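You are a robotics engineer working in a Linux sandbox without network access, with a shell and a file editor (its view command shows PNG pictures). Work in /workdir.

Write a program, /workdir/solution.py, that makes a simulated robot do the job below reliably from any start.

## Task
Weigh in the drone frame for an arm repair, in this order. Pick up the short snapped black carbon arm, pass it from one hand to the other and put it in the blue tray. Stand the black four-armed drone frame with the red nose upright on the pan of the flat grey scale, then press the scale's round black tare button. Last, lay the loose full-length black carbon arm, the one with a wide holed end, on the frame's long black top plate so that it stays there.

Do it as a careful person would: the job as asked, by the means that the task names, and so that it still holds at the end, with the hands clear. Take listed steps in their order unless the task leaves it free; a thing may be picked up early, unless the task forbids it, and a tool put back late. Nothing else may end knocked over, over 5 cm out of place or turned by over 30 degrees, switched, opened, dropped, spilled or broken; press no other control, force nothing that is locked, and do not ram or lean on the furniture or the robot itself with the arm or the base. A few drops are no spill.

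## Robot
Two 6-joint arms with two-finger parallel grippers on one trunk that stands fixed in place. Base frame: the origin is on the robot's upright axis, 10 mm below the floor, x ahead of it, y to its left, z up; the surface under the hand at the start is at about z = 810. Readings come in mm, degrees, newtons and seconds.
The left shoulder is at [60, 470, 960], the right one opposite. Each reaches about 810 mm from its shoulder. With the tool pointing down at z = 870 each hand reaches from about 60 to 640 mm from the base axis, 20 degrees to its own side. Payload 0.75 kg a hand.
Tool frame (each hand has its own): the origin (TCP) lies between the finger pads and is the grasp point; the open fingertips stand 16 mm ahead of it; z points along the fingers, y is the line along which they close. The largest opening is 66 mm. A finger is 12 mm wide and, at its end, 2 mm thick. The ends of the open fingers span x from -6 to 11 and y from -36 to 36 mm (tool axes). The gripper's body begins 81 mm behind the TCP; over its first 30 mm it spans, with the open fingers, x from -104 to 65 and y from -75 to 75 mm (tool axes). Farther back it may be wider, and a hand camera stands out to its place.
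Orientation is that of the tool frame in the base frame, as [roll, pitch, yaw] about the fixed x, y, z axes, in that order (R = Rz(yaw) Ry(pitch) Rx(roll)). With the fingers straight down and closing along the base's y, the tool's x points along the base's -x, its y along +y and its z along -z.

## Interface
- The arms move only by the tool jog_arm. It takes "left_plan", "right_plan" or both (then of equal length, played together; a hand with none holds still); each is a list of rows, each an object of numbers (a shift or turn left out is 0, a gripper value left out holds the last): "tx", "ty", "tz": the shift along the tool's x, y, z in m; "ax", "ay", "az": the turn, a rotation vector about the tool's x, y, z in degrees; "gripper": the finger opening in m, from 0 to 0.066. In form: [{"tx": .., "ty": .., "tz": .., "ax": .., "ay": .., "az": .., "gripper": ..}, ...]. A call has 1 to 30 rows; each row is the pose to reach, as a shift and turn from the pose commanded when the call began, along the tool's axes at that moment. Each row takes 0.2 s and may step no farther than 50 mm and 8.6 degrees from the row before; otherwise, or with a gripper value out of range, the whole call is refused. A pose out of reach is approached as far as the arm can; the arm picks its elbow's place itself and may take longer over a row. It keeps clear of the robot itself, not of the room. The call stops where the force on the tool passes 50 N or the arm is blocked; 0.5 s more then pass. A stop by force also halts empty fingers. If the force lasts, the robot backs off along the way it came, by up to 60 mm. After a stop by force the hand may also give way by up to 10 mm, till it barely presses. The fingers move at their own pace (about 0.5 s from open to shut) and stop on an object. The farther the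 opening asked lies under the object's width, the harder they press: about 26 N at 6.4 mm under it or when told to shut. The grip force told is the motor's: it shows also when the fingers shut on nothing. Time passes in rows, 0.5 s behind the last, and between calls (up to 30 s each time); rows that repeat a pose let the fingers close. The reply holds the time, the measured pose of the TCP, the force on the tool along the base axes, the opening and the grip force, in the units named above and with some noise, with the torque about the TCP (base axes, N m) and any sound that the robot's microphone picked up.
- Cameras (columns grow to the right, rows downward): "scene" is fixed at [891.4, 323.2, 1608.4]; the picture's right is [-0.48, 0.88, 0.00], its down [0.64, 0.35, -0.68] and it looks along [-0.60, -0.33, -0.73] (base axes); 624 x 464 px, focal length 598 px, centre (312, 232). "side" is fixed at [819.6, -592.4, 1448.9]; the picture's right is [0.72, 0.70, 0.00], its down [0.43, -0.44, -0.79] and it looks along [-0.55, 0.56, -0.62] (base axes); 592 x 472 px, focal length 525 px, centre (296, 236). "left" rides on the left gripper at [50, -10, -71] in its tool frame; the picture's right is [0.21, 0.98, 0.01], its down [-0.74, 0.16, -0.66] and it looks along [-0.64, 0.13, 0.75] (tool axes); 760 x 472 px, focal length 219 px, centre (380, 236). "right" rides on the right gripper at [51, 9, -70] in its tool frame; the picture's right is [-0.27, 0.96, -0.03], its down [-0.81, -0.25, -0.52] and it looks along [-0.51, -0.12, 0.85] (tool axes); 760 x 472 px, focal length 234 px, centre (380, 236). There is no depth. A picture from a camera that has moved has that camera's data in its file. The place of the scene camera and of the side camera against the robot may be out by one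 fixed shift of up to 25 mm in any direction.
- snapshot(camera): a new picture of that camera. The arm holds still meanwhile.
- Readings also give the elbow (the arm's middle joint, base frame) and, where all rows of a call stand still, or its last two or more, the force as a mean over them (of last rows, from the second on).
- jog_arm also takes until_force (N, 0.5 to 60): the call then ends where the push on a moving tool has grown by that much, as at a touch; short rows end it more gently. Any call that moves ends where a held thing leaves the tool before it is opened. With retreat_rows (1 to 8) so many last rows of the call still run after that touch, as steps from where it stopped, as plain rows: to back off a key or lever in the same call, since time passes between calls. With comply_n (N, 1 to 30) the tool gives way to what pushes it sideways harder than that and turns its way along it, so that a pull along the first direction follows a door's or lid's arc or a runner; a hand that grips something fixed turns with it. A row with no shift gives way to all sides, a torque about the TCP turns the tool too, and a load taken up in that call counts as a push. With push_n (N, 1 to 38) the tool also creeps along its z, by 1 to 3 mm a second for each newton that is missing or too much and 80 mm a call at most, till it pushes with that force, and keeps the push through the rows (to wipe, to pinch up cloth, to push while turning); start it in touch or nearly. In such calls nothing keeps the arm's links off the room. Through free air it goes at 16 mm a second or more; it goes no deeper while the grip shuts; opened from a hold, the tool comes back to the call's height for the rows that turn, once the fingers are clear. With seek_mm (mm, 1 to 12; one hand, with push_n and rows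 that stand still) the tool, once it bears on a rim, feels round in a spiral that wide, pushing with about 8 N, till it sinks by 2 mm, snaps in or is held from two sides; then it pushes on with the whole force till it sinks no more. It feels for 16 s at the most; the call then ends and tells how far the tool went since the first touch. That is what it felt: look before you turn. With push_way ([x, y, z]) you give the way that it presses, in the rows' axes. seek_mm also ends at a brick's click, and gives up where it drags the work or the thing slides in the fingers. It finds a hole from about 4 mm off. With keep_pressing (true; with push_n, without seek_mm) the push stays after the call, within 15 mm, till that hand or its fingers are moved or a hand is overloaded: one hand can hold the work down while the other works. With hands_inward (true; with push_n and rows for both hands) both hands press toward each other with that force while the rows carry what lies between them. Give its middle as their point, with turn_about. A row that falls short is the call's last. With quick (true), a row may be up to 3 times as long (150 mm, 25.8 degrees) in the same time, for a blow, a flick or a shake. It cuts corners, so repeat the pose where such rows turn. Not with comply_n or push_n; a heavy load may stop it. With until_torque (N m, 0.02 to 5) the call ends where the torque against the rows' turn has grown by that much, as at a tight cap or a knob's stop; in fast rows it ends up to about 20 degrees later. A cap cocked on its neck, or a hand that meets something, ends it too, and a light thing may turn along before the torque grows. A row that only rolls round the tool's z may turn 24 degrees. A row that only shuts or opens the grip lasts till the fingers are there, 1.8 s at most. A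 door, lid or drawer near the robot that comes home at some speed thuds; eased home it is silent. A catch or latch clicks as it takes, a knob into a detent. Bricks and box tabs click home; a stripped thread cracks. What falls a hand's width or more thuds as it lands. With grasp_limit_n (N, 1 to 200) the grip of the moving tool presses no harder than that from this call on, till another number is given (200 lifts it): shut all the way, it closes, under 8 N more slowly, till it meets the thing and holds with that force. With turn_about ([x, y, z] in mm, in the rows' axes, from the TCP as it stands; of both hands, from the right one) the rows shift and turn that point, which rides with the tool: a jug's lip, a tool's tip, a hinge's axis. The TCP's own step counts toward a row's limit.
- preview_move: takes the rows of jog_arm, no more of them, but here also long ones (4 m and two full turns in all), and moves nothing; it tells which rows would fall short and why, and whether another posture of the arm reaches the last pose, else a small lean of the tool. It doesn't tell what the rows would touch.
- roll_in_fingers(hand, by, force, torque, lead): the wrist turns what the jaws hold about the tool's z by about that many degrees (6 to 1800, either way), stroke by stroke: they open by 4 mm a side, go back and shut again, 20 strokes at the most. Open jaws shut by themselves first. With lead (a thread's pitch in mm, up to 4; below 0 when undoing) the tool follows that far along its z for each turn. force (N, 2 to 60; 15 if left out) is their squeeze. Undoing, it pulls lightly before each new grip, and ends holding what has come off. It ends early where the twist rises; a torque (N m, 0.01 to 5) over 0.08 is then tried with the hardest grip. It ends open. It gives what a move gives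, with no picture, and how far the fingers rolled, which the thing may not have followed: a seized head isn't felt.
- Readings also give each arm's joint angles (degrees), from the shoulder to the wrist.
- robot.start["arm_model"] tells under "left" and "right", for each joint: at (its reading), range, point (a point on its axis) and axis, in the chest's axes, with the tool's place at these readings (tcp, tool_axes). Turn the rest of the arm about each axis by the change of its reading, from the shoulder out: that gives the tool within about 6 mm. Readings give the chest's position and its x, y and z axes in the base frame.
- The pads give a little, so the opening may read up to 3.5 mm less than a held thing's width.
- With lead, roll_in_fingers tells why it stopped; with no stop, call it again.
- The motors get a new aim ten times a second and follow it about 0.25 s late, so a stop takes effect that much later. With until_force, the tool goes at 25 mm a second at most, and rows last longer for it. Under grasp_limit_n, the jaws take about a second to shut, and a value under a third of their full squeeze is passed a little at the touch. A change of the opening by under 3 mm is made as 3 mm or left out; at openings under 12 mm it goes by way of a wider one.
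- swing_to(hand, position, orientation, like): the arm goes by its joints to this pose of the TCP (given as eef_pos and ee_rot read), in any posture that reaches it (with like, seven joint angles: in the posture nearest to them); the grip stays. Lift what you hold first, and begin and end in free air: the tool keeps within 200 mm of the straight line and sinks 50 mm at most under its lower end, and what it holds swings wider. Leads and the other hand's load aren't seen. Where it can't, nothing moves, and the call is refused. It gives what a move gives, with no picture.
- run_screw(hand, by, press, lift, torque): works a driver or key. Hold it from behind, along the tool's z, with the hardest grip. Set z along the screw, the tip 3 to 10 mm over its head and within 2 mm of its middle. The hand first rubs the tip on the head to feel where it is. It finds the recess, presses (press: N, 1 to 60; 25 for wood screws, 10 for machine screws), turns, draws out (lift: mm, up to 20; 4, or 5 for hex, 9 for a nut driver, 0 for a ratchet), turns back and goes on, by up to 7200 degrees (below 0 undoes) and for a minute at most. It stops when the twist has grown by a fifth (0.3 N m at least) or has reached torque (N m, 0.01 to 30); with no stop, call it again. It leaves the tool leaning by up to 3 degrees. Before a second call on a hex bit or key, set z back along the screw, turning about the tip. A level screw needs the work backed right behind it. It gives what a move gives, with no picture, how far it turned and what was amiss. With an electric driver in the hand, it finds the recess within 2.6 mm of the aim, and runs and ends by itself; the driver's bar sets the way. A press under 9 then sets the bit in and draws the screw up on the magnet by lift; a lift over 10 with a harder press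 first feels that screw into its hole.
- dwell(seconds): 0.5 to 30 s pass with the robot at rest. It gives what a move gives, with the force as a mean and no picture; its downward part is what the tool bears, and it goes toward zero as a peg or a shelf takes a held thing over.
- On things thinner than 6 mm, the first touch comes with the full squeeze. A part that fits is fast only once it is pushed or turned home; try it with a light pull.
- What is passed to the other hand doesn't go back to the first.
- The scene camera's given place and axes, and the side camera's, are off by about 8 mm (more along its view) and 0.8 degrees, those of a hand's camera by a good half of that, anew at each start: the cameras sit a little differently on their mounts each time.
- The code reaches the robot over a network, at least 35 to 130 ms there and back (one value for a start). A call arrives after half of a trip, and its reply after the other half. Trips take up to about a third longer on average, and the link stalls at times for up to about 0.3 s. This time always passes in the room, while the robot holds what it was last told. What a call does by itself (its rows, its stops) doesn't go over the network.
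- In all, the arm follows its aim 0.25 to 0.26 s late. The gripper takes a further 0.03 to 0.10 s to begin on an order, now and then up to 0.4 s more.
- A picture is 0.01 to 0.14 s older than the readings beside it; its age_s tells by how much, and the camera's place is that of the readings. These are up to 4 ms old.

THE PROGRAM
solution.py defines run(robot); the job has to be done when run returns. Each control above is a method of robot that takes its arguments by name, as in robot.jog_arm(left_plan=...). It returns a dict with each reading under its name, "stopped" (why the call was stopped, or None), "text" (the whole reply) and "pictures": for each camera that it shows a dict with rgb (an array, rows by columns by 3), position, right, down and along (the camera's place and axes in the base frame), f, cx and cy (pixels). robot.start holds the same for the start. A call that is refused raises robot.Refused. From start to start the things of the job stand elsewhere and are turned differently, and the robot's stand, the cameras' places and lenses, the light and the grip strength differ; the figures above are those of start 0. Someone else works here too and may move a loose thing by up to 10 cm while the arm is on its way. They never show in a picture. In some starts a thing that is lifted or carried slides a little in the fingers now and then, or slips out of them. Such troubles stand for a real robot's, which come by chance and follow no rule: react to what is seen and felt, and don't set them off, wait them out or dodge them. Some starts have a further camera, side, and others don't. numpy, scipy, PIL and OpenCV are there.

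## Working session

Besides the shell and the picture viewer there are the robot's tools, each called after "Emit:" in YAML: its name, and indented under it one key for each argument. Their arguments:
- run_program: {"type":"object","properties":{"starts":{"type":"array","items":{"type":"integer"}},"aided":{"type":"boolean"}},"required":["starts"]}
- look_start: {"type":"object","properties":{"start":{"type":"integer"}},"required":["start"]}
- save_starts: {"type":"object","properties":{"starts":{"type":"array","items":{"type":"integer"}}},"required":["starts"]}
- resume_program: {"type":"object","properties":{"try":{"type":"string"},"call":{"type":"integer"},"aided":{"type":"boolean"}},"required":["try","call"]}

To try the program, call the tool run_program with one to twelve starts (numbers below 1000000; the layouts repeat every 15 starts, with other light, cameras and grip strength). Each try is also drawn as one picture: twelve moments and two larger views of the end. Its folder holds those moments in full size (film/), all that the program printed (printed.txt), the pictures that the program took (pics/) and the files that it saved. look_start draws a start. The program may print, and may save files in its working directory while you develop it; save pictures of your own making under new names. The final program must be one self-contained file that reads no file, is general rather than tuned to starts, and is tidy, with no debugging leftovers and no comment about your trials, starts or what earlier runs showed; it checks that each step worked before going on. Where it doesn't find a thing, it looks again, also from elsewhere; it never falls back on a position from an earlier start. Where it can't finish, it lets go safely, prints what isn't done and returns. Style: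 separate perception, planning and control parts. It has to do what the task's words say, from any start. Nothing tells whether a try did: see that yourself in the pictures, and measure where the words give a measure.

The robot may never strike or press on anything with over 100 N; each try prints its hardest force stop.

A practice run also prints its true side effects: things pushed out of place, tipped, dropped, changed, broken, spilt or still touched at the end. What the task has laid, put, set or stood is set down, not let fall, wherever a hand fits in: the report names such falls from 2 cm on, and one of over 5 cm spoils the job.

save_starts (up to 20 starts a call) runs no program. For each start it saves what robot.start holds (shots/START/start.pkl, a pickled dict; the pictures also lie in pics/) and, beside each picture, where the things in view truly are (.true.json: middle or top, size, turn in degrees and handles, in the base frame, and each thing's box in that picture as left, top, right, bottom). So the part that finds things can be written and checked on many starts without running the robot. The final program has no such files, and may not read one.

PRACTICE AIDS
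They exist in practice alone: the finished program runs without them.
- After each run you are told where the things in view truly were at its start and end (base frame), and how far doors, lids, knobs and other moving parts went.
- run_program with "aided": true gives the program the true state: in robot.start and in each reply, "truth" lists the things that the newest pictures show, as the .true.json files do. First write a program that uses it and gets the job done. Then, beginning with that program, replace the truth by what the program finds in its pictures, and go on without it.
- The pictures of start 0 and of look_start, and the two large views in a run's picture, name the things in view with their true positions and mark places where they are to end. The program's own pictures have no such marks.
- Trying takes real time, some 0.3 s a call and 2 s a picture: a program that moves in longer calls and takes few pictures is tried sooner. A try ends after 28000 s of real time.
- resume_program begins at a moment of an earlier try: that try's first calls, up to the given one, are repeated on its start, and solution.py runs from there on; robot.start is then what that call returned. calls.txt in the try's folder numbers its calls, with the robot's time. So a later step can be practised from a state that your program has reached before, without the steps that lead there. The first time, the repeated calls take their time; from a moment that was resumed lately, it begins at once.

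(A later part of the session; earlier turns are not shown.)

```bash
cd /workdir/dev; cat parts/00_head.py parts/10_geometry.py parts/20_models.py
```

```text
"""Weigh in a drone frame for an arm repair.

The snapped arm is passed from hand to hand into the blue tray, the frame is stood on the scale,
the scale is tared, and the spare arm is laid on the frame's top plate.

Perception fits the outlines of the things to the pictures and feeds every fit into one
least-squares estimate, which yields the places and sizes of the things, the height of the bench,
and the errors of the cameras and of the arms' readings. Planning chooses hands and poses from
that estimate. Control moves the soft arms. The job checks each step and repeats it where a thing
was moved, has slid or has slipped out.
"""

import contextlib
import itertools
from dataclasses import dataclass, field, replace
from functools import partial

import cv2
import numpy as np
from scipy import linalg, ndimage
from scipy.spatial.transform import Rotation

HANDS = ("right", "left")
OTHER_HAND = {"right": "left", "left": "right"}


# ======================================================================
# Geometry (millimetres and degrees; poses are 4 x 4 matrices)
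# ======================================================================

def rotation(vector):
    return cv2.Rodrigues(np.radians(np.asarray(vector, float)))[0]


def rotation_vector(matrix):
    return np.degrees(Rotation.from_matrix(matrix).as_rotvec())


def pose(axes=None, place=(0, 0, 0)):
    result = np.eye(4)
    if axes is not None:
        result[:3, :3] = axes
    result[:3, 3] = place
    return result


def flat_pose(x, y, z, yaw):
    return pose(rotation([0, 0, yaw]), [x, y, z])


def small_motion(values):
    """The pose of three shifts and a rotation vector."""
    return pose(rotation(values[3:6]), values[:3])


def inverse(frame):
    return pose(frame[:3, :3].T, -frame[:3, :3].T @ frame[:3, 3])


def apply(frame, points):
    return np.asarray(points, float) @ frame[:3, :3].T + frame[:3, 3]


def shifted(frame, shift):
    return pose(frame[:3, :3], frame[:3, 3] + shift)


def raised(frame, height):
    return shifted(frame, [0, 0, height])


def withdrawn(tool, distance):
    return shifted(tool, -distance * tool[:3, 2])


def heading(vector):
    return float(np.degrees(np.arctan2(vector[1], vector[0])))


def yaw_of(frame):
    return heading(frame[:2, 0])


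def wrapped(angle):
    return (angle + 180.0) % 360.0 - 180.0


def unit(vectors):
    return vectors / np.maximum(np.linalg.norm(vectors, axis=-1, keepdims=True), 1e-9)


def separation(a, b):
    """Distance and angle between two poses."""
    return (float(np.linalg.norm(a[:3, 3] - b[:3, 3])),
            float(np.linalg.norm(rotation_vector(a[:3, :3].T @ b[:3, :3]))))


def alike(a, b, distance, angle):
    return bool(np.less(separation(a, b), (distance, angle)).all())


def between(a, b, share):
    turn = rotation_vector(a[:3, :3].T @ b[:3, :3])
    return pose(a[:3, :3] @ rotation(turn * share), a[:3, 3] + share * (b[:3, 3] - a[:3, 3]))


def eased_shares(steps):
    """Shares of a way that start and end gently, none longer than one of so many even steps."""
    return (1 - np.cos(np.linspace(0, np.pi, int(1.5 * steps) + 3)[1:])) / 2


def mirrored(half):
    """A counter-clockwise outline from its half at y >= 0, given along growing x."""
    half = np.array(half, float)
    return np.vstack([half * [1, -1], half[::-1]])


def rounded_box(length, width, radius=0.01, middle=(0, 0)):
    corners = []
    for quarter, signs in enumerate([(1, 1), (-1, 1), (-1, -1), (1, -1)]):
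        angles = np.radians(90 * quarter + np.linspace(0, 90, 7 if radius > 1 else 2))
        centre = np.array(signs) * [length / 2 - radius, width / 2 - radius]
        corners.append(centre + radius * np.column_stack([np.cos(angles), np.sin(angles)]))
    return np.vstack(corners) + middle


def at_height(outline, z):
    return np.column_stack([outline, np.broadcast_to(z, len(outline))])


def placed(outline, x, y, yaw):
    return apply(flat_pose(x, y, 0, yaw), at_height(outline, 0.0))[:, :2]


def along_outline(outline, step):
    """Evenly spaced points of a counter-clockwise outline, and their outward normals."""
    ring = np.vstack([outline, outline[:1]])
    run = np.r_[0, np.cumsum(np.linalg.norm(np.diff(ring, axis=0), axis=1))]
    count = max(8, round(run[-1] / step))

    def at(offset):
        stations = ((np.arange(count) + 0.5) * run[-1] / count + offset) % run[-1]
        return np.column_stack([np.interp(stations, run, ring[:, k]) for k in (0, 1)])

    tangents = unit(at(1.0) - at(-1.0))
    return at(0.0), np.column_stack([tangents[:, 1], -tangents[:, 0]])


# ======================================================================
# Models of the things and of the robot
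# ======================================================================

@dataclass
class Slab:
    """An upright prism. Its contrast is 1 if darker than its ground, -1 if lighter, 0 if it only hides."""
    outline: np.ndarray
    low: float
    high: float
    contrast: int = 1
    step: float = 3.0
    foot_inset: float = 0.0
    shadowed: bool = False

    def __post_init__(self):
        points, self.normals = along_outline(self.outline, self.step)
        self.top = at_height(points, self.high)
        self.foot = at_height(points - self.foot_inset * self.normals, self.low)
        self.corners = np.vstack([at_height(self.outline, self.low), at_height(self.outline, self.high)])

    def inside(self, point):
        """How far a point lies within the outline, seen from above."""
        return cv2.pointPolygonTest(self.outline.astype(np.float32), tuple(point[:2]), True)


@dataclass
class Shape:
    """The nominal form of a thing, with its origin on the surface under its middle."""
    slabs: list
    search_heights: tuple
    search_cell: float
    sure_support: float
    search_colour: tuple = (0.33, 0.33, 0.33)
    glossy: bool = False
    exactness: float = 1.0

    def __post_init__(self):
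        self.corners = np.vstack([slab.corners for slab in self.slabs])
        self.height = self.corners[:, 2].max()
        self.radius = np.linalg.norm(self.corners[:, :2], axis=1).max()


SNAPPED, SPARE, FRAME, SCALE, TRAY = "snapped arm", "spare arm", "drone frame", "scale", "tray"
CARBON = (SNAPPED, SPARE, FRAME)

CARBON_THICKNESS = 5.0
SNAPPED_OUTLINE = mirrored([(-38.3, 3.2), (-31.5, 7.35), (-17, 7.25), (-3.5, 6.5), (12, 5.8), (27, 5.35), (32, 3.5),
                            (34.5, 0.8)])
ARM_OUTLINE = mirrored([(-62.5, 3.3), (-55, 7.5), (-27.5, 6.5), (-0.5, 5.6), (16.5, 6.3), (24.5, 8.5),
                        (30.5, 12), (33.5, 12.7), (37.5, 12), (41.5, 12.7), (45.5, 11.7), (61, 2.5), (62.5, 0.5)])
FRAME_ARMS = [(-35.5, 56.8, 128), (-35.5, -56.8, -128), (53.1, 56.8, 52), (53.1, -56.8, -52)]
FRAME_HUB = np.array([8.8, 0.0, 0.0])
TOP_PLATE_MIDDLE = np.array([-12.0, 0.0, 32.3])
TOP_PLATE_HALF_SIZE = np.array([53.5, 21.5])
FRAME_NOSE = Slab(rounded_box(42, 42, middle=(60, 0)), 0, 46, contrast=0)
FRAME_SOCKET = Slab(rounded_box(20, 14, middle=(-70, -4)), 20, 37, contrast=0)
PAN_MIDDLE = np.array([18.0, 0.0, 18.0])
PAN_HALF_SIZE = np.array([70.0, 73.0])
BUTTON_TOP = np.array([-86.0, -55.0, 21.0])
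BUTTON_TRAVEL = 2.0
BUTTON = Slab(rounded_box(18, 18, 8.99, BUTTON_TOP[:2]), 18, 20.5, step=4)
DISPLAY_MIDDLE = np.array([-86.0, 0.0, 18.3])
DIGIT_LENGTH, UNIT_LENGTH = 10.0, 18.5
TRAY_FLOOR = np.array([0.0, 0.0, 4.0])
TRAY_HALF_FLOOR = np.array([100.0, 55.0])

SHAPES = {
    FRAME: Shape([Slab(placed(ARM_OUTLINE, *arm), 4, 9, step=4) for arm in FRAME_ARMS]
                 + [Slab(rounded_box(126, 44, middle=(-5, 0)), 0, 33, contrast=0),
                    Slab(rounded_box(70, 60, middle=FRAME_HUB[:2]), 0, 18, contrast=0),
                    FRAME_NOSE, FRAME_SOCKET], search_heights=(4, 9), search_cell=3.0, sure_support=0.8),
    TRAY: Shape([Slab(rounded_box(210, 120, 8), 0, 22, step=7, foot_inset=3)],
                search_heights=(2, 22), search_cell=5.0, sure_support=0.8, search_colour=(1, 0, -1)),
    SCALE: Shape([Slab(rounded_box(220, 170, 20), 14.5, 17.5, step=7, shadowed=True), BUTTON,
                  Slab(rounded_box(24, 60, middle=DISPLAY_MIDDLE[:2]), 18.2, 18.3, contrast=-1, step=7)],
                 search_heights=(17, 17), search_cell=2.5, sure_support=0.7, glossy=True),
    SPARE: Shape([Slab(ARM_OUTLINE, 0, CARBON_THICKNESS)],
                 search_heights=(0, 5), search_cell=2.0, sure_support=0.84),
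    SNAPPED: Shape([Slab(SNAPPED_OUTLINE, 0, CARBON_THICKNESS, step=2)],
                   search_heights=(0, 5), search_cell=2.0, sure_support=0.82, exactness=0.6),
}
# What a thing can rest on: the middle of that surface and half its size.
SURFACES = {SCALE: (np.array([0.0, 0.0, PAN_MIDDLE[2]]), np.array([110.0, 85.0])),
            TRAY: (TRAY_FLOOR, TRAY_HALF_FLOOR),
            FRAME: (TOP_PLATE_MIDDLE, TOP_PLATE_HALF_SIZE)}

BEARER = {SNAPPED: TRAY, FRAME: SCALE, SPARE: FRAME}
BALANCE_POINT = {SNAPPED: np.array([-3.0, 0.0, 0.0]), SPARE: np.array([8.0, 0.0, 0.0])}

WIDEST_GAP = 66.0
OPEN_GAP = {SNAPPED: 34.0, SPARE: 34.0, FRAME: WIDEST_GAP, SCALE: 0.0}
GRIPPED_WIDTH = {SNAPPED: (6, 19), SPARE: (6, 19), FRAME: (25, 52)}
FINGER_END = np.array([(0, 0, 16), (8.5, 0, 16), (0, 1.8, 16), (8.5, 1.8, 16),
                       (-19.2, 1.4, -24), (19.4, 1.4, -24), (-19.2, 18.3, -24), (16.9, 18.3, -24)])
FINGER_HULL = np.array([(-3, -1.5, 17.5), (10, -1.5, 17.5), (-3, 3.5, 17.5), (10, 3.5, 17.5),
                        (-32, -1.5, -50), (31, -1.5, -50), (-32, 32, -50), (31, 32, -50),
                        (-32, -1.5, -90), (-32, 45, -90), (18, -1.5, -90), (18, 45, -90)])
FINGER_TIP = np.array([(-6, 0, 16), (8.5, 0, 16)], float)


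def box_corners(xs, ys, zs):
    return np.array(list(itertools.product(xs, ys, zs)), float)


HAND_BODY = [box_corners((-40, 45), (-76, 76), (-125, -81)),
             box_corners((-106, -30), (-28, 28), (-150, -81)),
             box_corners((30, 75), (-30, 30), (-111, -58))]

HAND_CORNERS = np.vstack([box_corners([-104], (-25, 0, 25), [-100]), box_corners((-40, 20), (-75, 75), [-81]),
                          box_corners([68], (-20, 20), [-64])])
BOARD_FRONT, BOARD_TOP = 180.0, 830.0  # of the board that carries the arms


def both_fingers(points, gap):
    return [(points + [0, gap / 2, 0]) * [1, side, 1] for side in (1, -1)]


class Kinematics:
    """An arm with waist, shoulder, elbow and a three-axis wrist, from the robot's arm model."""

    def __init__(self, model, chest):
        self.used = [k for k, axis in enumerate(model["axis"]) if np.any(axis)]
        self.limits = np.array(model["range"])[self.used]
        self.points = apply(chest, np.array(model["point"])[self.used])
        self.axes = unit(np.array(model["axis"])[self.used]) @ chest[:3, :3].T
        self.tool = chest @ pose(Rotation.from_matrix(np.transpose(model["tool_axes"])).as_matrix(), model["tcp"])
        self.tool, self.points, self.axes = self.chain(-np.array(model["at"])[self.used])
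        self.shoulder, elbow, wrist = self.points[[1, 2, 4]]
        self.upper_arm, self.forearm = elbow - self.shoulder, wrist - elbow
        self.length = np.linalg.norm(self.upper_arm) + np.linalg.norm(self.forearm)
        self.wrist_in_tool = apply(inverse(self.tool), wrist)

    def chain(self, joints):
        """The tool's pose, and a point and the direction of every joint's axis."""
        link, points, axes = np.eye(4), [], []
        for point, axis, angle in zip(self.points, self.axes, joints):
            points.append(link[:3, :3] @ point + link[:3, 3])
            axes.append(link[:3, :3] @ axis)
            turn = rotation(axis * angle)
            link = link @ pose(turn, point - turn @ point)
        return link @ self.tool, np.array(points), np.array(axes)

    def forward(self, joints):
        return self.chain(joints)[0]

    def levers(self, joints):
        """The lever, in metres, with which a weight at the tool turns each joint forward."""
        tool, points, axes = self.chain(joints)
        return -np.cross(axes, tool[:3, 3] - points)[:, 2] / 1000

    def spare_reach(self, tool):
        return self.length - np.linalg.norm(apply(tool, self.wrist_in_tool) - self.shoulder)

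    def backward(self, tool, reserve=0.0):
        """Joint angles for a pose with the elbow up. Where it is too far, all reach but a reserve is used."""
        def angle_about(axis, start, end):
            return np.degrees(np.arctan2(axis @ np.cross(start, end), start @ end - (axis @ start) * (axis @ end)))

        axes = self.axes
        span = apply(tool, self.wrist_in_tool) - self.shoulder
        upper, fore = np.linalg.norm(self.upper_arm), np.linalg.norm(self.forearm)
        reach = min(np.linalg.norm(span), self.length - reserve)
        bend = np.degrees(np.arccos(np.clip((reach ** 2 - upper ** 2 - fore ** 2) / (2 * upper * fore), -1, 1)))
        waist = angle_about(axes[0], np.cross(axes[1], [0, 0, 1]), span)
        elbow = bend - angle_about(axes[2], self.upper_arm, self.forearm)
        swivel, fold = rotation(axes[0] * waist), rotation(axes[2] * elbow)
        shoulder = angle_about(axes[1], self.upper_arm + fold @ self.forearm, swivel.T @ span)
        rest = (swivel @ rotation(axes[1] * shoulder) @ fold).T @ tool[:3, :3] @ self.tool[:3, :3].T
        pointing = rest @ axes[5]
        roll = angle_about(axes[3], np.cross(axes[4], axes[5]), pointing)
        rest = rotation(-axes[3] * roll) @ rest
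        pitch = angle_about(axes[4], axes[5], rest @ axes[5])
        twist = angle_about(axes[5], axes[4], rotation(-axes[4] * pitch) @ rest @ axes[4])
        return np.array([waist, shoulder, elbow, roll, pitch, twist])
```

```bash
cd /workdir/dev; cat parts/30_vision.py parts/40_estimator.py
```

```text
# ======================================================================
# Perception, part 1: outlines in one picture
# ======================================================================

SHAPE_ERROR = np.array([0.35, 0.35, 0.35, 0.3, 0.3, 0.2, 1.0])


def sample(image, pixels, order=1):
    return ndimage.map_coordinates(image, [pixels[..., 1], pixels[..., 0]], order=order, mode="nearest")


class Picture:
    """A picture, the pose told for its camera, the pose believed, and a mask of what is hidden."""

    def __init__(self, name, data):
        self.name = name
        self.colour = cv2.GaussianBlur(np.asarray(data["rgb"], np.float32), (0, 0), 0.7)
        self.grey = self.colour.mean(axis=2)
        self.focal = data["f"]
        self.centre = np.array([data["cx"], data["cy"]]) - 0.5
        axes = Rotation.from_matrix(np.column_stack([data["right"], data["down"], data["along"]]))
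        self.told = pose(axes.as_matrix(), data["position"])
        self.camera = self.told
        self.hidden = self.blank()
        self.postures = {}

    def blank(self):
        return np.zeros(self.grey.shape, np.uint8)

    def local(self, points):
        return (points - self.camera[:3, 3]) @ self.camera[:3, :3]

    def project(self, points):
        local = self.local(points)
        return np.clip(local[..., :2] / np.maximum(local[..., 2:], 0.5) * self.focal + self.centre, -3e4, 3e4)

    def shows(self, points):
        pixels = self.project(points)
        inside = ((pixels > 3) & (pixels < np.array(self.grey.shape[::-1]) - 4)).all(axis=-1)
        return inside & (self.local(points)[..., 2] > 15) & (sample(self.hidden, pixels, 0) == 0)

    def colours(self, points):
        """The colours of those of the points that are in view."""
        pixels = self.project(points[self.shows(points)])
        return np.column_stack([sample(self.colour[..., k], pixels) for k in range(3)]) + 1.0

    def draw_hull(self, mask, points, near=4.0):
        depth = self.local(points)[:, 2] - near
        if (depth <= 0).all():
            return
        cuts = [a + (b - a) * da / (da - db) for a, da in zip(points[depth > 0], depth[depth > 0])
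                for b, db in zip(points[depth <= 0], depth[depth <= 0])]
        pixels = self.project(np.vstack([points[depth > 0], *cuts]))
        cv2.fillConvexPoly(mask, cv2.convexHull(pixels.round().astype(np.int32)), 1)

    def draw_slabs(self, mask, slabs, frame):
        for slab in slabs:
            corners = apply(frame, slab.corners)
            if slab.contrast == 0 or self.local(corners)[:, 2].min() < 5:
                self.draw_hull(mask, corners)
                continue
            foot, top = np.split(self.project(corners).round().astype(np.int32), 2)
            for face in [foot, top, *np.stack([foot, top, np.roll(top, 1, 0), np.roll(foot, 1, 0)], axis=1)]:
                cv2.fillPoly(mask, [face], 1)
        return mask

    def rectified(self, frame, half_size, cell):
        """The colours on the x-y plane of a frame (rows along y), and where they are in view."""
        xs, ys = [np.arange(-round(half / cell), round(half / cell) + 1) * cell for half in half_size]
        grid = np.meshgrid(xs, ys)
        points = apply(frame, np.dstack([*grid, np.zeros_like(grid[0])]))
        pixels = self.project(points).astype(np.float32)
        colours = cv2.remap(self.colour, pixels[..., 0], pixels[..., 1], cv2.INTER_LINEAR,
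                            borderMode=cv2.BORDER_REPLICATE)
        return colours, self.shows(points), points


def slab_contour(picture, shape, frame):
    """Silhouette points in the thing's axes, their dark-to-light normals, and the share in view."""
    own = picture.draw_slabs(picture.blank(), [slab for slab in shape.slabs if slab.contrast == 0], frame)
    eye = np.linalg.solve(frame, picture.camera[:, 3])[:3]
    points, normals = [], []
    for slab in shape.slabs:
        if slab.contrast == 0:
            continue
        top, foot = picture.project(apply(frame, slab.top)), picture.project(apply(frame, slab.foot))
        onward = at_height(slab.normals[:, ::-1] * [-0.1, 0.1], 0.0)
        outward = unit(picture.project(apply(frame, slab.top + onward)) - top)[:, ::-1] * [-1, 1]
        facing = ((foot - top) * outward).sum(axis=1, keepdims=True) > 0
        usable = sample(own, np.where(facing, foot, top), 0) == 0
        if slab.shadowed:
            toward_eye = (unit(eye - slab.top)[:, :2] * slab.normals).sum(axis=1)
            usable &= (toward_eye < 0.1) | (toward_eye > 0.3)
            outward[toward_eye > 0.3] *= -1
        points.append(np.where(facing, slab.foot, slab.top)[usable])
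        normals.append(slab.contrast * outward[usable])
    points, normals = np.vstack(points), np.vstack(normals)
    shown = picture.shows(apply(frame, points))
    return points[shown], normals[shown], shown.sum() / max(len(shown), 1)


def finger_contour(picture, gap, frame):
    """The same for the ends of the fingers, in the tool's axes."""
    points, normals = [], []
    for corners in both_fingers(FINGER_END, gap):
        pixels = picture.project(apply(frame, corners))
        hull = cv2.convexHull(pixels.astype(np.float32), returnPoints=False).ravel()
        for a, b in zip(hull, np.roll(hull, -1)):
            if max(corners[a, 2], corners[b, 2]) > 0 and np.linalg.norm(corners[a] - corners[b]) > 4:
                normal = unit(pixels[b] - pixels[a])[::-1] * [1, -1]
                points.append(corners[a] + np.linspace(0.12, 0.88, 11)[:, None] * (corners[b] - corners[a]))
                normals += [normal * np.sign(normal @ (pixels[a] - pixels.mean(axis=0)))] * 11
    return np.vstack(points), np.array(normals), 1.0


def find_edges(picture, pixels, normals, reach):
    """How far along each normal the steepest rise of brightness lies, and where there is one."""
    stations = np.arange(-reach - 0.75, reach + 0.76, 0.25)
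    profiles = sample(picture.grey, pixels[:, None] + normals[:, None] * stations[:, None])
    rises = profiles[:, 6:] - profiles[:, :-6]
    offsets = stations[3:-3]
    peaks = (rises[:, 1:-1] >= rises[:, :-2]) & (rises[:, 1:-1] > rises[:, 2:])
    merit = peaks * rises[:, 1:-1] / (profiles[:, 4:-4] + 30) * (1 - 0.5 * (offsets[1:-1] / reach) ** 2)
    best = merit.argmax(axis=1) + 1
    before, peak, after = (rises[np.arange(len(best)), best + k] for k in (-1, 0, 1))
    fraction = np.clip(0.5 * (after - before) / np.maximum(2 * peak - before - after, 1e-6), -1, 1)
    return offsets[best] + 0.25 * fraction, (merit.max(axis=1) > 0) & (peak > 6)


@dataclass
class Fit:
    """A fitted outline. The weight matrix whitens errors of shift, turn and width in the thing's axes."""
    frame: np.ndarray
    width: float
    weight: np.ndarray
    support: float
    shown: float
    convincing: bool = False

    @property
    def merit(self):
        return self.support * self.shown ** 0.25


def sized(frame, size=0.0, width=0.0):
    """A frame that also enlarges a shape, and widens it further, by so many percent."""
    return frame @ np.diag([*((1 + size / 100) * np.array([1, 1 + width / 100, 1])), 1])


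def fit_outline(picture, contour, start, spread, size=0.0, reach=3.0):
    """Pull a contour onto the picture's edges from a pose about `reach` millimetres off."""
    prior = np.diag(np.r_[spread, 0.4] ** -2.0)
    state = np.zeros(8)
    per_mm = picture.focal / max(picture.local(start[:3, 3])[2], 60)
    for window in np.geomspace(np.clip(reach * per_mm, 3, 14), 2.5, 7):
        frame = sized(start @ small_motion(state), size, state[6])
        points, normals, shown = contour(frame)
        if len(points) < 15:
            return None
        offsets, found = find_edges(picture, picture.project(apply(frame, points)), normals, window)
        local = picture.local(apply(frame, points))
        pull = np.column_stack([normals, -(normals * local[:, :2]).sum(axis=1) / local[:, 2]])
        pull = (pull * picture.focal / local[:, 2:]) @ picture.camera[:3, :3].T @ frame[:3, :3]
        jacobian = np.column_stack([pull, np.radians(np.cross(points, pull)), pull[:, 1] * points[:, 1] / 100,
                                    np.ones(len(pull))])
        misses = offsets - state[7]
        noise = np.hypot(0.35, 0.2 * np.linalg.norm(pull, axis=1))
        weights = found / (noise ** 2 + (misses * 2.5 / window) ** 2) * min(1.0, 40 / len(points))
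        information = jacobian.T @ (jacobian * weights[:, None])
        state += np.linalg.solve(information + prior, jacobian.T @ (weights * misses) - prior @ state)
    information = information[:7, :7] - np.outer(information[7, :7], information[7, :7]) / (information + prior)[7, 7]
    values, vectors = np.linalg.eigh(np.linalg.solve(np.eye(7) + information * SHAPE_ERROR ** 2, information))
    support = float(np.mean(found * np.exp(-(misses / (3 * noise)) ** 2)))
    return Fit(start @ small_motion(state), state[6], (vectors * np.sqrt(np.abs(values))).T, support, shown)


def best_contrast(picture, contour, frames):
    """Of many similar poses, the one whose contour best parts dark from light."""
    points, normals, _ = contour(frames[len(frames) // 2])
    pixels = picture.project(np.einsum("fij,pj->fpi", frames[:, :3, :3], points) + frames[:, None, :3, 3])
    level = np.log(cv2.GaussianBlur(picture.grey, (0, 0), 1.2) + 15)
    steps = sample(level, pixels + 2.5 * normals, 0) - sample(level, pixels - 2.5 * normals, 0)
    return frames[np.tanh(steps / 0.6).sum(axis=1).argmax()]


def edge_directions(picture, shape, middle, half_size):
    """Edge normals from above, as complex numbers: near edges at a thing's foot, far edges at its top."""
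    total = 0
    for height, side in zip(shape.search_heights, (1, -1)):
        plane = pose(place=np.add(middle, [0, 0, height]))
        colours, shown, points = picture.rectified(plane, half_size, shape.search_cell)
        level = cv2.GaussianBlur(np.log(colours + 15) @ np.float32(shape.search_colour), (0, 0), 1.0)
        if shape.glossy:
            level = 3 * (level - cv2.GaussianBlur(level, (0, 0), 1.5))
        slopes = np.dstack(np.gradient(level)[::-1])
        steepness = np.linalg.norm(slopes, axis=2)
        chosen = side * (slopes * (picture.camera[:2, 3] - points[..., :2])).sum(axis=2) > 0
        strength = steepness / np.hypot(ndimage.maximum_filter(steepness, 7), 0.04)
        total += (unit(slopes) @ [1, 1j]) ** (1 + shape.glossy) * strength * chosen * ndimage.binary_erosion(shown)
    return total, points


def propose_places(picture, shape, middle, half_size, yaws, count):
    """The likeliest poses of a thing that lies flat, at the height of `middle`, in a region around it."""
    def planes(values):
        return np.dstack([values.real, values.imag]).astype(np.float32)

    cell = shape.search_cell
    margin = int(shape.radius / cell) + 2
    directions, points = edge_directions(picture, shape, middle, np.add(half_size, margin * cell))
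    edged = [slab for slab in shape.slabs if slab.contrast]
    outline = np.vstack([slab.top[:, :2] for slab in edged]) @ [1, 1j]
    normals = np.vstack([slab.normals * slab.contrast for slab in edged]) @ [1, 1j]
    scores = []
    for turn in np.exp(1j * np.radians(yaws)):
        cells = np.round(outline * turn / cell) + margin * (1 + 1j)
        template = np.zeros((2 * margin + 1, 2 * margin + 1), complex)
        np.add.at(template, (cells.imag.astype(int), cells.real.astype(int)), (normals * turn) ** (1 + shape.glossy))
        scores.append(cv2.matchTemplate(planes(directions), planes(template / len(normals)), cv2.TM_CCORR))
    best, best_yaw = np.max(scores, axis=0), np.argmax(scores, axis=0)
    places = []
    while len(places) < count and best.max() > 0.12:
        row, column = np.unravel_index(best.argmax(), best.shape)
        places.append(flat_pose(*points[row + margin, column + margin, :2], middle[2], yaws[best_yaw[row, column]]))
        cv2.circle(best, (int(column), int(row)), int(25 / cell), 0, -1)
    return places


def red_share(picture, frame):
    """How much of the frame's nose and battery socket look red if it stands at this pose."""
    share = 0.0
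    for slab in (FRAME_NOSE, FRAME_SOCKET):
        red, green, blue = picture.colour[picture.draw_slabs(picture.blank(), [slab], frame) > picture.hidden].T
        share += np.sum((red > 1.7 * np.maximum(green, blue)) & (red > 45)) / max(len(red), 20)
    return share


def lettering_length(picture, frame):
    """The length of the writing on the display of a scale at this pose, or None if it is not legible."""
    cell = 0.5
    colours, shown, _ = picture.rectified(frame @ pose(place=DISPLAY_MIDDLE), (9.5, 27.5), cell)
    grey = colours.mean(axis=2) + 1
    ink = (1 - grey / ndimage.grey_closing(grey, 15)) * shown
    columns = ndimage.uniform_filter1d(ink, 5, axis=1).max(axis=1)
    if shown.mean(axis=1).min() < 0.6 or columns.max() < 0.08:
        return None
    return cell * np.ptp(np.flatnonzero(columns > 0.45 * columns.max()))


def turned_end_for_end(name, frame):
    hub = FRAME_HUB if name == FRAME else np.zeros(3)
    return frame @ flat_pose(*(2 * hub), 180)


def nose_lead(picture, frame):
    """How much better the red parts fit a frame at this pose than one that faces the other way."""
    return red_share(picture, frame) - red_share(picture, turned_end_for_end(FRAME, frame))


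def has_right_colours(picture, name, frame):
    """Whether the inside of a fitted outline has the thing's colour, compared with its surroundings."""
    slabs = SHAPES[name].slabs[:4 if name == FRAME else 1]
    rim = np.vstack([slab.top for slab in slabs])
    outward = at_height(np.vstack([slab.normals for slab in slabs]), 0.0)
    depths = (4,) if name in CARBON else (15, 35, 55)
    inside = picture.colours(apply(frame, np.vstack([rim - depth * outward for depth in depths])))
    around = picture.colours(apply(frame, rim + (depths[0] + 8) * outward))
    if min(len(inside), len(around)) < 8:
        return False
    ratios = inside / np.percentile(around, 70, axis=0)
    ratio, blue_share = np.median(ratios, axis=0), np.mean(ratios[:, 2] > 1.25 * ratios[:, 0] + 0.03)
    if name == TRAY:
        return blue_share > 0.3 and np.mean(ratios[:, 2] < 0.9 * ratios.max(axis=1)) < 0.05
    if name == SCALE:
        return 0.3 < ratio.mean() < 1.2 and ratio.max() < 1.3 * ratio.min()
    return ratio.mean() < 0.6 and blue_share < 0.6


def stands_out(picture, name, frame):
    """Whether a fitted arm has lighter ground beyond both ends and sides, unlike a part of something larger."""
    slab = SHAPES[name].slabs[0]
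    inside = picture.colours(apply(frame, slab.top * [0.8, 0, 1]))
    (back, right), (front, left) = slab.outline.min(axis=0), slab.outline.max(axis=0)
    spots = np.array([[back - 9, 0, 2], [front + 12, 0, 2], [-15, right - 6, 2], [-15, left + 6, 2]])
    patches = [picture.colours(apply(frame, spot + box_corners((-3, 0, 3), (-2, 2), [0]))) for spot in spots]
    grounds = [np.median(patch) for patch in patches if len(patch)]
    return bool(grounds and len(inside)) and min(grounds) > max(1.5 * np.median(inside), 0.55 * np.median(grounds))


# ======================================================================
# Perception, part 2: one least-squares estimate from all that was seen and felt
# ======================================================================

class Evidence:
    """A whitened error as a function of some unknowns, linearised anew when these have moved."""

    def __init__(self, keys, error):
        self.keys, self.error = keys, error
        self.origin = self.value = self.jacobian = None

    def linearised(self, estimator):
        columns = np.concatenate([estimator.columns[key] for key in self.keys])
        now = estimator.state[columns]
        if self.origin is None or np.abs(now - self.origin).max() > 0.7:
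            self.origin, self.value = now, self.error()
            self.jacobian = np.zeros((len(self.value), len(columns)))
            for k, column in enumerate(columns):
                estimator.state[column] += 1e-3
                self.jacobian[:, k] = (self.error() - self.value) / 1e-3
                estimator.state[column] = now[k]
        return columns, self.value + self.jacobian @ (now - self.origin), self.jacobian


class Estimator:
    """Named unknowns, each zero with a given spread at first, fitted to all evidence."""

    def __init__(self):
        self.columns, self.evidence = {}, []
        self.state, self.spread = np.zeros(0), np.zeros(0)

    def __getitem__(self, key):
        return self.state[self.columns[key]]

    def unknown(self, spread, key=None):
        key = len(self.columns) if key is None else key
        self.columns[key] = len(self.state) + np.arange(len(spread))
        self.state, self.spread = np.r_[self.state, np.zeros(len(spread))], np.r_[self.spread, spread]
        return key

    def _normal_equations(self):
        matrix, gradient = np.diag(self.spread ** -2), self.state / self.spread ** 2
        for evidence in self.evidence:
            columns, value, jacobian = evidence.linearised(self)
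            trust = 1.0 if evidence is self.evidence[-1] else 1 / (1 + value @ value / 30)
            matrix[np.ix_(columns, columns)] += trust * jacobian.T @ jacobian
            gradient[columns] += trust * jacobian.T @ value
        return linalg.cho_factor(matrix), gradient

    def surprise(self, evidence):
        """The squared distance, in standard deviations, of new evidence from what is expected."""
        columns, value, jacobian = evidence.linearised(self)
        spread_out = np.zeros((len(self.state), len(value)))
        spread_out[columns] = jacobian.T
        expected = spread_out.T @ linalg.cho_solve(self._normal_equations()[0], spread_out)
        return float(value @ np.linalg.solve(expected + np.eye(len(value)), value))

    def offer(self, evidence, limit=30.0):
        """Take the evidence in unless it contradicts what is known."""
        if self.surprise(evidence) > limit:
            return False
        self.evidence.append(evidence)
        for _ in range(8):
            step = linalg.cho_solve(*self._normal_equations())
            self.state -= step
            if np.abs(step).max() < 0.2:
                break
        return True
```

```bash
cd /workdir/dev; cat parts/50_world.py parts/60_eyes.py
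```

```text
# ======================================================================
# Perception, part 3: the belief about the robot and the things
# ======================================================================

BENCH_GUESS = 805.0
ARM_SPREAD = [1.5, 1.5, 1.5, 3, 3, 3, 15, 15, 15, 1.5]
PLAY_SPREAD = [0.12, 0.15, 0.15, 0.25, 0.25, 0.25]
HAND_MOUNT_SPREAD = [2.8, 2.8, 5.6, 0.45, 0.45, 0.45]
FIXED_MOUNT_SPREAD = [15, 15, 18, 0.9, 0.9, 0.9]
FLAT_SPREAD = [200, 200, 0.5, 0.4, 0.4, 90]
LEANING_SPREAD = [200, 200, 10, 8, 12, 90]
HELD_SPREAD = [2.5, 1, 2.5, 5, 4, 3]
SLID_SPREAD = [10, 1.5, 7, 8, 16, 5]
MISJUDGED_SPREAD = [20, 20, 20, 10, 16, 10]


@dataclass
class Posture:
    """An arm's readings at one moment, and the unknown play of its joints there."""
    hand: str
    told: np.ndarray
    joints: np.ndarray
    gap: float
    play: int


@dataclass
class Place:
    """A thing's pose over the bench or in a hand: a first guess, and the unknown that corrects it."""
    guess: np.ndarray
    correction: int
    hand: str = None


def read_pose(reply, hand):
    axes = Rotation.from_euler("xyz", reply[f"{hand}_ee_rot"], degrees=True).as_matrix()
    return pose(axes, reply[f"{hand}_eef_pos"])


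class World:
    """Where the hands, the cameras and the things truly are, as far as is known."""

    def __init__(self, start):
        chest = pose(np.transpose(start["chest axes"]), start["chest position"])
        self.kinematics = {hand: Kinematics(start["arm_model"][hand], chest) for hand in HANDS}
        self.estimate = Estimator()
        self.postures, self.brackets, self.places, self.released = {}, {}, {}, {}
        self.handled, self.unconfirmed = set(), set()
        self.estimate.unknown([25], "bench")
        for name in SHAPES:
            self.estimate.unknown([2, 2], name)
        for camera in start["pictures"]:
            self.estimate.unknown(HAND_MOUNT_SPREAD if camera in HANDS else FIXED_MOUNT_SPREAD, (camera, "mount"))
        for hand in HANDS:
            self.estimate.unknown(ARM_SPREAD, hand)
            self.brackets[hand] = inverse(read_pose(start, hand)) @ Picture(hand, start["pictures"][hand]).told
            self._note_posture(hand, read_pose(start, hand), start[f"{hand}_finger_gap"], fresh_play=True)

    def _note_posture(self, hand, told, gap, fresh_play=False):
        play = self.estimate.unknown(PLAY_SPREAD) if fresh_play else self.postures[hand].play
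        self.postures[hand] = Posture(hand, told, self.kinematics[hand].backward(told), gap, play)

    def note_readings(self, reply):
        for hand in HANDS:
            self._note_posture(hand, read_pose(reply, hand), reply[f"{hand}_finger_gap"])

    def note_picture(self, camera, data):
        picture = Picture(camera, data)
        if camera in HANDS:
            told = picture.told @ inverse(self.brackets[camera])
            self._note_posture(camera, told, self.postures[camera].gap, fresh_play=True)
        picture.postures = dict(self.postures)
        return picture

    @property
    def bench(self):
        return BENCH_GUESS + self.estimate["bench"][0]

    def _joint_errors(self, posture, joints):
        errors = self.estimate[posture.hand]
        return errors[:6] + errors[9] * self.kinematics[posture.hand].levers(joints) + self.estimate[posture.play]

    def tool(self, hand, postures=None):
        posture = (postures or self.postures)[hand]
        joints = posture.joints + self._joint_errors(posture, posture.joints)
        return shifted(self.kinematics[hand].forward(joints), self.estimate[hand][6:9])

    def joints_for(self, hand, tool):
        """What the joints read when the tool truly is at this pose."""
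        joints = self.kinematics[hand].backward(shifted(tool, -self.estimate[hand][6:9]), reserve=4.5)
        return joints - self._joint_errors(self.postures[hand], joints)

    def lens(self, hand):
        return self.brackets[hand] @ small_motion(self.estimate[hand, "mount"])

    def camera(self, picture):
        if picture.name in HANDS:
            return self.tool(picture.name, picture.postures) @ self.lens(picture.name)
        return picture.told @ small_motion(self.estimate[picture.name, "mount"])

    def _frame_at(self, place, postures):
        correction = small_motion(self.estimate[place.correction])
        if place.hand:
            return self.tool(place.hand, postures) @ correction @ place.guess
        return raised(place.guess @ correction, self.bench)

    def frame(self, name):
        return self._frame_at(self.places[name], self.postures)

    def point(self, name, local):
        """Where a point of a thing's nominal shape is."""
        return apply(sized(self.frame(name), *self.estimate[name]), local)

    def holder(self, name):
        return self.places[name].hand if name in self.places else None

    def held_by(self, hand):
        return next((name for name, place in self.places.items() if place.hand == hand), None)

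    def grip(self, name):
        """The pose of the tool in the axes of the thing that it holds."""
        return inverse(self.frame(name)) @ self.tool(self.holder(name))

    def surface_under(self, name, point):
        """The height over the bench of whatever would bear a thing at this point."""
        height = 0.0
        for other, (middle, half_size) in SURFACES.items():
            if name in CARBON and other != name and other in self.places and not self.holder(other):
                if (np.abs(apply(inverse(self.frame(other)), point) - middle)[:2] < half_size).all():
                    height = max(height, self.point(other, middle)[2] - self.bench)
        return height

    def rests_on(self, name, middle, half_size):
        """Whether a thing was seen to lie level on this patch of the thing that is to bear it."""
        local = inverse(self.frame(BEARER[name])) @ self.frame(name)
        return (not self.holder(name) and name not in self.unconfirmed and local[2, 2] > 0.98
                and (np.abs(local[:3, 3] - middle) < [*half_size, 6]).all())

    def _flat_place(self, name, frame):
        guess = flat_pose(*frame[:2, 3], self.surface_under(name, frame[:3, 3]), yaw_of(frame))
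        return Place(guess, self.estimate.unknown(FLAT_SPREAD))

    def note_release(self, name):
        self.places[name] = self._flat_place(name, self.frame(name))
        self.released[name] = self.frame(name)
        self.unconfirmed.add(name)

    def note_grasp(self, name, hand):
        """The fingers have centred the thing between them and, if it is light, squared it."""
        guess = inverse(self.tool(hand)) @ self.frame(name)
        if name != FRAME:
            guess = pose(rotation(np.degrees(np.cross(guess[:3, 1] * np.sign(guess[1, 1]), [0, 1, 0])))) @ guess
        guess[1, 3] += inverse(guess)[1, 3] / guess[1, 1]
        self.places[name] = Place(guess, self.estimate.unknown(HELD_SPREAD), hand)
        self.handled.add(name)

    def _offer(self, picture, fit, keys, frame, sizes):
        seen, assumed_size = inverse(picture.camera) @ fit.frame, sizes()[0]

        def error():
            expected = inverse(self.camera(picture)) @ frame()
            size, width = sizes()
            expected[:3, 3] *= (100 + assumed_size) / (100 + size)
            miss = inverse(seen) @ expected
            return fit.weight @ np.r_[miss[:3, 3], rotation_vector(miss[:3, :3]), width - fit.width]

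        return self.estimate.offer(Evidence([(picture.name, "mount"), *keys], error))

    def note_fingers(self, picture, fit):
        return self._offer(picture, fit, [], lambda: self.tool(picture.name, picture.postures), lambda: (0, 0))

    def _places_for(self, picture, name, fit):
        """The places that could explain a sighting, the likeliest first. Only a convincing one shows a change."""
        known = self.places.get(name)
        if known and alike(fit.frame, self.frame(name), 120, 30):
            yield known
        if fit.convincing and known and known.hand:
            yield replace(known, correction=self.estimate.unknown(SLID_SPREAD))
            if picture.name == OTHER_HAND[known.hand]:
                yield replace(known, correction=self.estimate.unknown(MISJUDGED_SPREAD))
        elif fit.convincing:
            yield self._flat_place(name, fit.frame)
            if name in self.handled and any(self.surface_under(name, corner)
                                            for corner in apply(fit.frame, 1.3 * SHAPES[name].corners)):
                yield Place(flat_pose(*fit.frame[:2, 3], 12, yaw_of(fit.frame)), self.estimate.unknown(LEANING_SPREAD))

    def note_sighting(self, picture, name, fit):
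        """Take in a fitted outline; returns whether any place of the thing agrees with it."""
        for place in self._places_for(picture, name, fit):
            keys = [name, "bench", place.correction]
            for hand in HANDS:
                if (hand == picture.name) != (hand == place.hand):
                    keys += [hand, picture.postures[hand].play]
            if self._offer(picture, fit, keys, partial(self._frame_at, place, picture.postures),
                           lambda: self.estimate[name]):
                self.places[name] = place
                self.unconfirmed.discard(name)
                return True
        return False

    def robot_hulls(self, picture):
        """Convex pieces of the robot that may hide something in a picture."""
        for hand, posture in picture.postures.items():
            tool = self.tool(hand, picture.postures)
            yield from (apply(tool, finger) for finger in both_fingers(FINGER_HULL, posture.gap))
            if hand != picture.name:
                yield from (apply(tool, box) for box in HAND_BODY)
                knots = [*self.kinematics[hand].chain(posture.joints)[1][[1, 2, 4]], apply(tool, [0, 0, -130])]
                thickness = box_corners(*[(-30, 30)] * 3)
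                yield from (np.vstack([a + thickness, b + thickness]) for a, b in zip(knots, knots[1:]))


# ======================================================================
# Perception, part 4: looking for things
# ======================================================================

WORK_MIDDLE, WORK_HALF_SIZE = (500.0, 0.0), (310.0, 620.0)
NEARBY = 130.0


def motion_grid(*ranges):
    return np.array([small_motion(values) for values in itertools.product(*ranges)])


class Eyes:
    """Takes pictures, finds things in them and tells the world about it."""

    def __init__(self, robot, world):
        self.robot, self.world = robot, world
        self.fixed = [camera for camera in robot.start["pictures"] if camera not in HANDS]
        self.finger_sightings = dict.fromkeys(HANDS, 0)
        self.sightings = dict.fromkeys(robot.start["pictures"], 0)
        self.false_leads = {name: [] for name in SHAPES}
        self.mount_errors = motion_grid(range(-8, 9), range(-8, 9), range(-14, 15, 2), [0], [0], [0])
        self.slides = motion_grid(range(-20, 21, 2), [-1, 0, 1], range(-12, 13, 3), [0], range(-30, 31, 6), [-3, 0, 3])

    def take(self, camera):
        return self.world.note_picture(camera, self.robot.snapshot(camera=camera)["pictures"][camera])

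    def _prepare(self, picture, name):
        """Give the picture its believed camera, and mask what could be taken for part of the thing."""
        picture.camera = self.world.camera(picture)
        mask = picture.blank()
        for hull in self.world.robot_hulls(picture):
            picture.draw_hull(mask, hull)
        for other in self.world.places:
            if other != name and other in CARBON:
                picture.draw_slabs(mask, SHAPES[other].slabs, self.world.frame(other))
        picture.hidden = cv2.dilate(mask, np.ones((5, 5), np.uint8))

    def _check_mount(self, picture):
        """Learn from the outline of the fingertips how a hand's camera sits."""
        hand = picture.name
        if hand not in HANDS or self.finger_sightings[hand] >= 3 or self.world.held_by(hand):
            return
        picture.camera = self.world.camera(picture)
        contour = partial(finger_contour, picture, picture.postures[hand].gap)
        tools = picture.camera @ self.mount_errors @ inverse(self.world.lens(hand))
        fit = fit_outline(picture, contour, best_contrast(picture, contour, tools), [4, 4, 4, 0.5, 0.5, 0.5, 0.3])
        if fit and fit.support > 0.6:
            self.finger_sightings[hand] += self.world.note_fingers(picture, fit)

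    def _fits(self, picture, name, starts):
        """The believable fits from these first guesses."""
        tilt = 10 if name in self.world.handled else 3
        shape, size = SHAPES[name], self.world.estimate[name][0]
        fits = [fit_outline(picture, partial(slab_contour, picture, shape), start, [15, 15, 15, tilt, tilt, 8, 2], size,
                            reach=3.5 * shape.search_cell) for start in starts]
        return [replace(fit, weight=shape.exactness * fit.weight)
                for fit in fits if fit and self._judge(picture, name, fit)]

    def _doubts(self, name, frame):
        """Reasons against a place: close looks there that showed nothing, and a long way from where it was let go."""
        way = separation(frame, self.world.released.get(name, frame))[0]
        return sum(separation(frame, lead)[0] < 40 for lead in self.false_leads[name]) + way / NEARBY

    def _judge(self, picture, name, fit):
        """Whether a fit is believable; marks it as convincing if it would do as the only evidence."""
        sure = SHAPES[name].sure_support
        held = self.world.holder(name)
        if fit.support < sure - 0.08 or fit.shown < 0.12 or (not held and self._doubts(name, fit.frame) >= 2):
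            return False
        if not has_right_colours(picture, name, fit.frame):
            return fit.support > sure + 0.05
        if not held and name in (SNAPPED, SPARE) and not stands_out(picture, name, fit.frame):
            sure = 0.96
        fit.convincing = fit.support > sure and fit.shown > (0.25 if held else 0.45)
        return True

    def _candidates(self, picture, name, middle, half_size):
        """Fits of a thing that is about level, in a region of the bench."""
        shape = SHAPES[name]
        heights = [self.world.bench]
        if name in self.world.handled:
            heights = [] if self.world.holder(name) else [self.world.bench, self.world.bench + PAN_MIDDLE[2]]
            if all(abs(height - self.world.frame(name)[2, 3]) > 8 for height in heights):
                heights.append(self.world.frame(name)[2, 3])
        yaws = np.arange(0, 360 if name == SPARE else 180, 4 if shape.radius > 100 else 6)
        count = 8 if max(half_size) > 5 * shape.radius else 3
        starts = [start for height in heights
                  for start in propose_places(picture, shape, [*middle, height], half_size, yaws, count)]
        if name != SPARE:
            starts += [turned_end_for_end(name, start) for start in starts]
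        return self._fits(picture, name, starts)

    def _follow(self, picture, name, wanted):
        """Look for a thing at its believed place and, if it is wanted, wherever it may have got to from there."""
        self._prepare(picture, name)
        believed, hand = self.world.frame(name), self.world.holder(name)
        fits = self._fits(picture, name, [believed])
        if wanted and not any(fit.support > 0.92 for fit in fits):
            if hand:
                slid = self.world.tool(hand) @ self.slides @ inverse(self.world.grip(name))
                contour = partial(slab_contour, picture, SHAPES[name])
                fits += self._fits(picture, name, [best_contrast(picture, contour, slid)])
            if hand != picture.name:
                fits += self._candidates(picture, name, believed[:2, 3], np.full(2, 40.0 if hand else NEARBY))

        def turned_round(fit):
            return separation(fit.frame, believed)[1] > 90

        fits = [fit for fit in fits if not turned_round(fit) or (fit.shown > 0.85 and name != FRAME)]
        fits.sort(key=lambda fit: 0.05 * turned_round(fit) - fit.merit)
        calibrated = self.sightings[picture.name] >= 2
        for fit in fits[:3]:
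            confirming = calibrated and alike(fit.frame, believed, 10, 12)
            if (fit.convincing or confirming) and self.world.note_sighting(picture, name, fit):
                self.sightings[picture.name] += fit.convincing
                return True
        return False

    def study(self, pictures, wanted):
        """Measure what the pictures show, searching nearby for the wanted things; returns those seen."""
        seen = set()
        for picture in pictures:
            self._check_mount(picture)
            for name in SHAPES:
                if name in self.world.places and self._follow(picture, name, name in wanted):
                    seen.add(name)
        return seen

    def look(self, cameras, wanted):
        return self.study([self.take(camera) for camera in cameras], wanted)

    def display_digits(self, camera):
        """How many digits the scale shows, or None if its display cannot be read."""
        picture = self.take(camera)
        self.study([picture], [SCALE])
        self._prepare(picture, SCALE)
        length = lettering_length(picture, sized(self.world.frame(SCALE), *self.world.estimate[SCALE]))
        return length and round((length - UNIT_LENGTH) / DIGIT_LENGTH)

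    def search(self, pictures, name):
        """Look for a thing all over the bench."""
        finds = []
        for picture in pictures:
            self._prepare(picture, name)
            for fit in self._candidates(picture, name, WORK_MIDDLE, WORK_HALF_SIZE):
                mm_per_pixel = picture.local(fit.frame[:3, 3])[2] / picture.focal
                doubts = self._doubts(name, fit.frame)
                redness = nose_lead(picture, fit.frame) if name == FRAME else 0.0
                if fit.convincing and redness > -0.1 and fit.shown > (0.85 if name in (SNAPPED, SPARE) else 0.5):
                    finds.append((fit.merit + 0.1 * redness - 0.03 * mm_per_pixel - 0.2 * doubts, picture, fit))
        finds.sort(key=lambda find: -find[0])
        return any(self.world.note_sighting(picture, name, fit) for _, picture, fit in finds)
```

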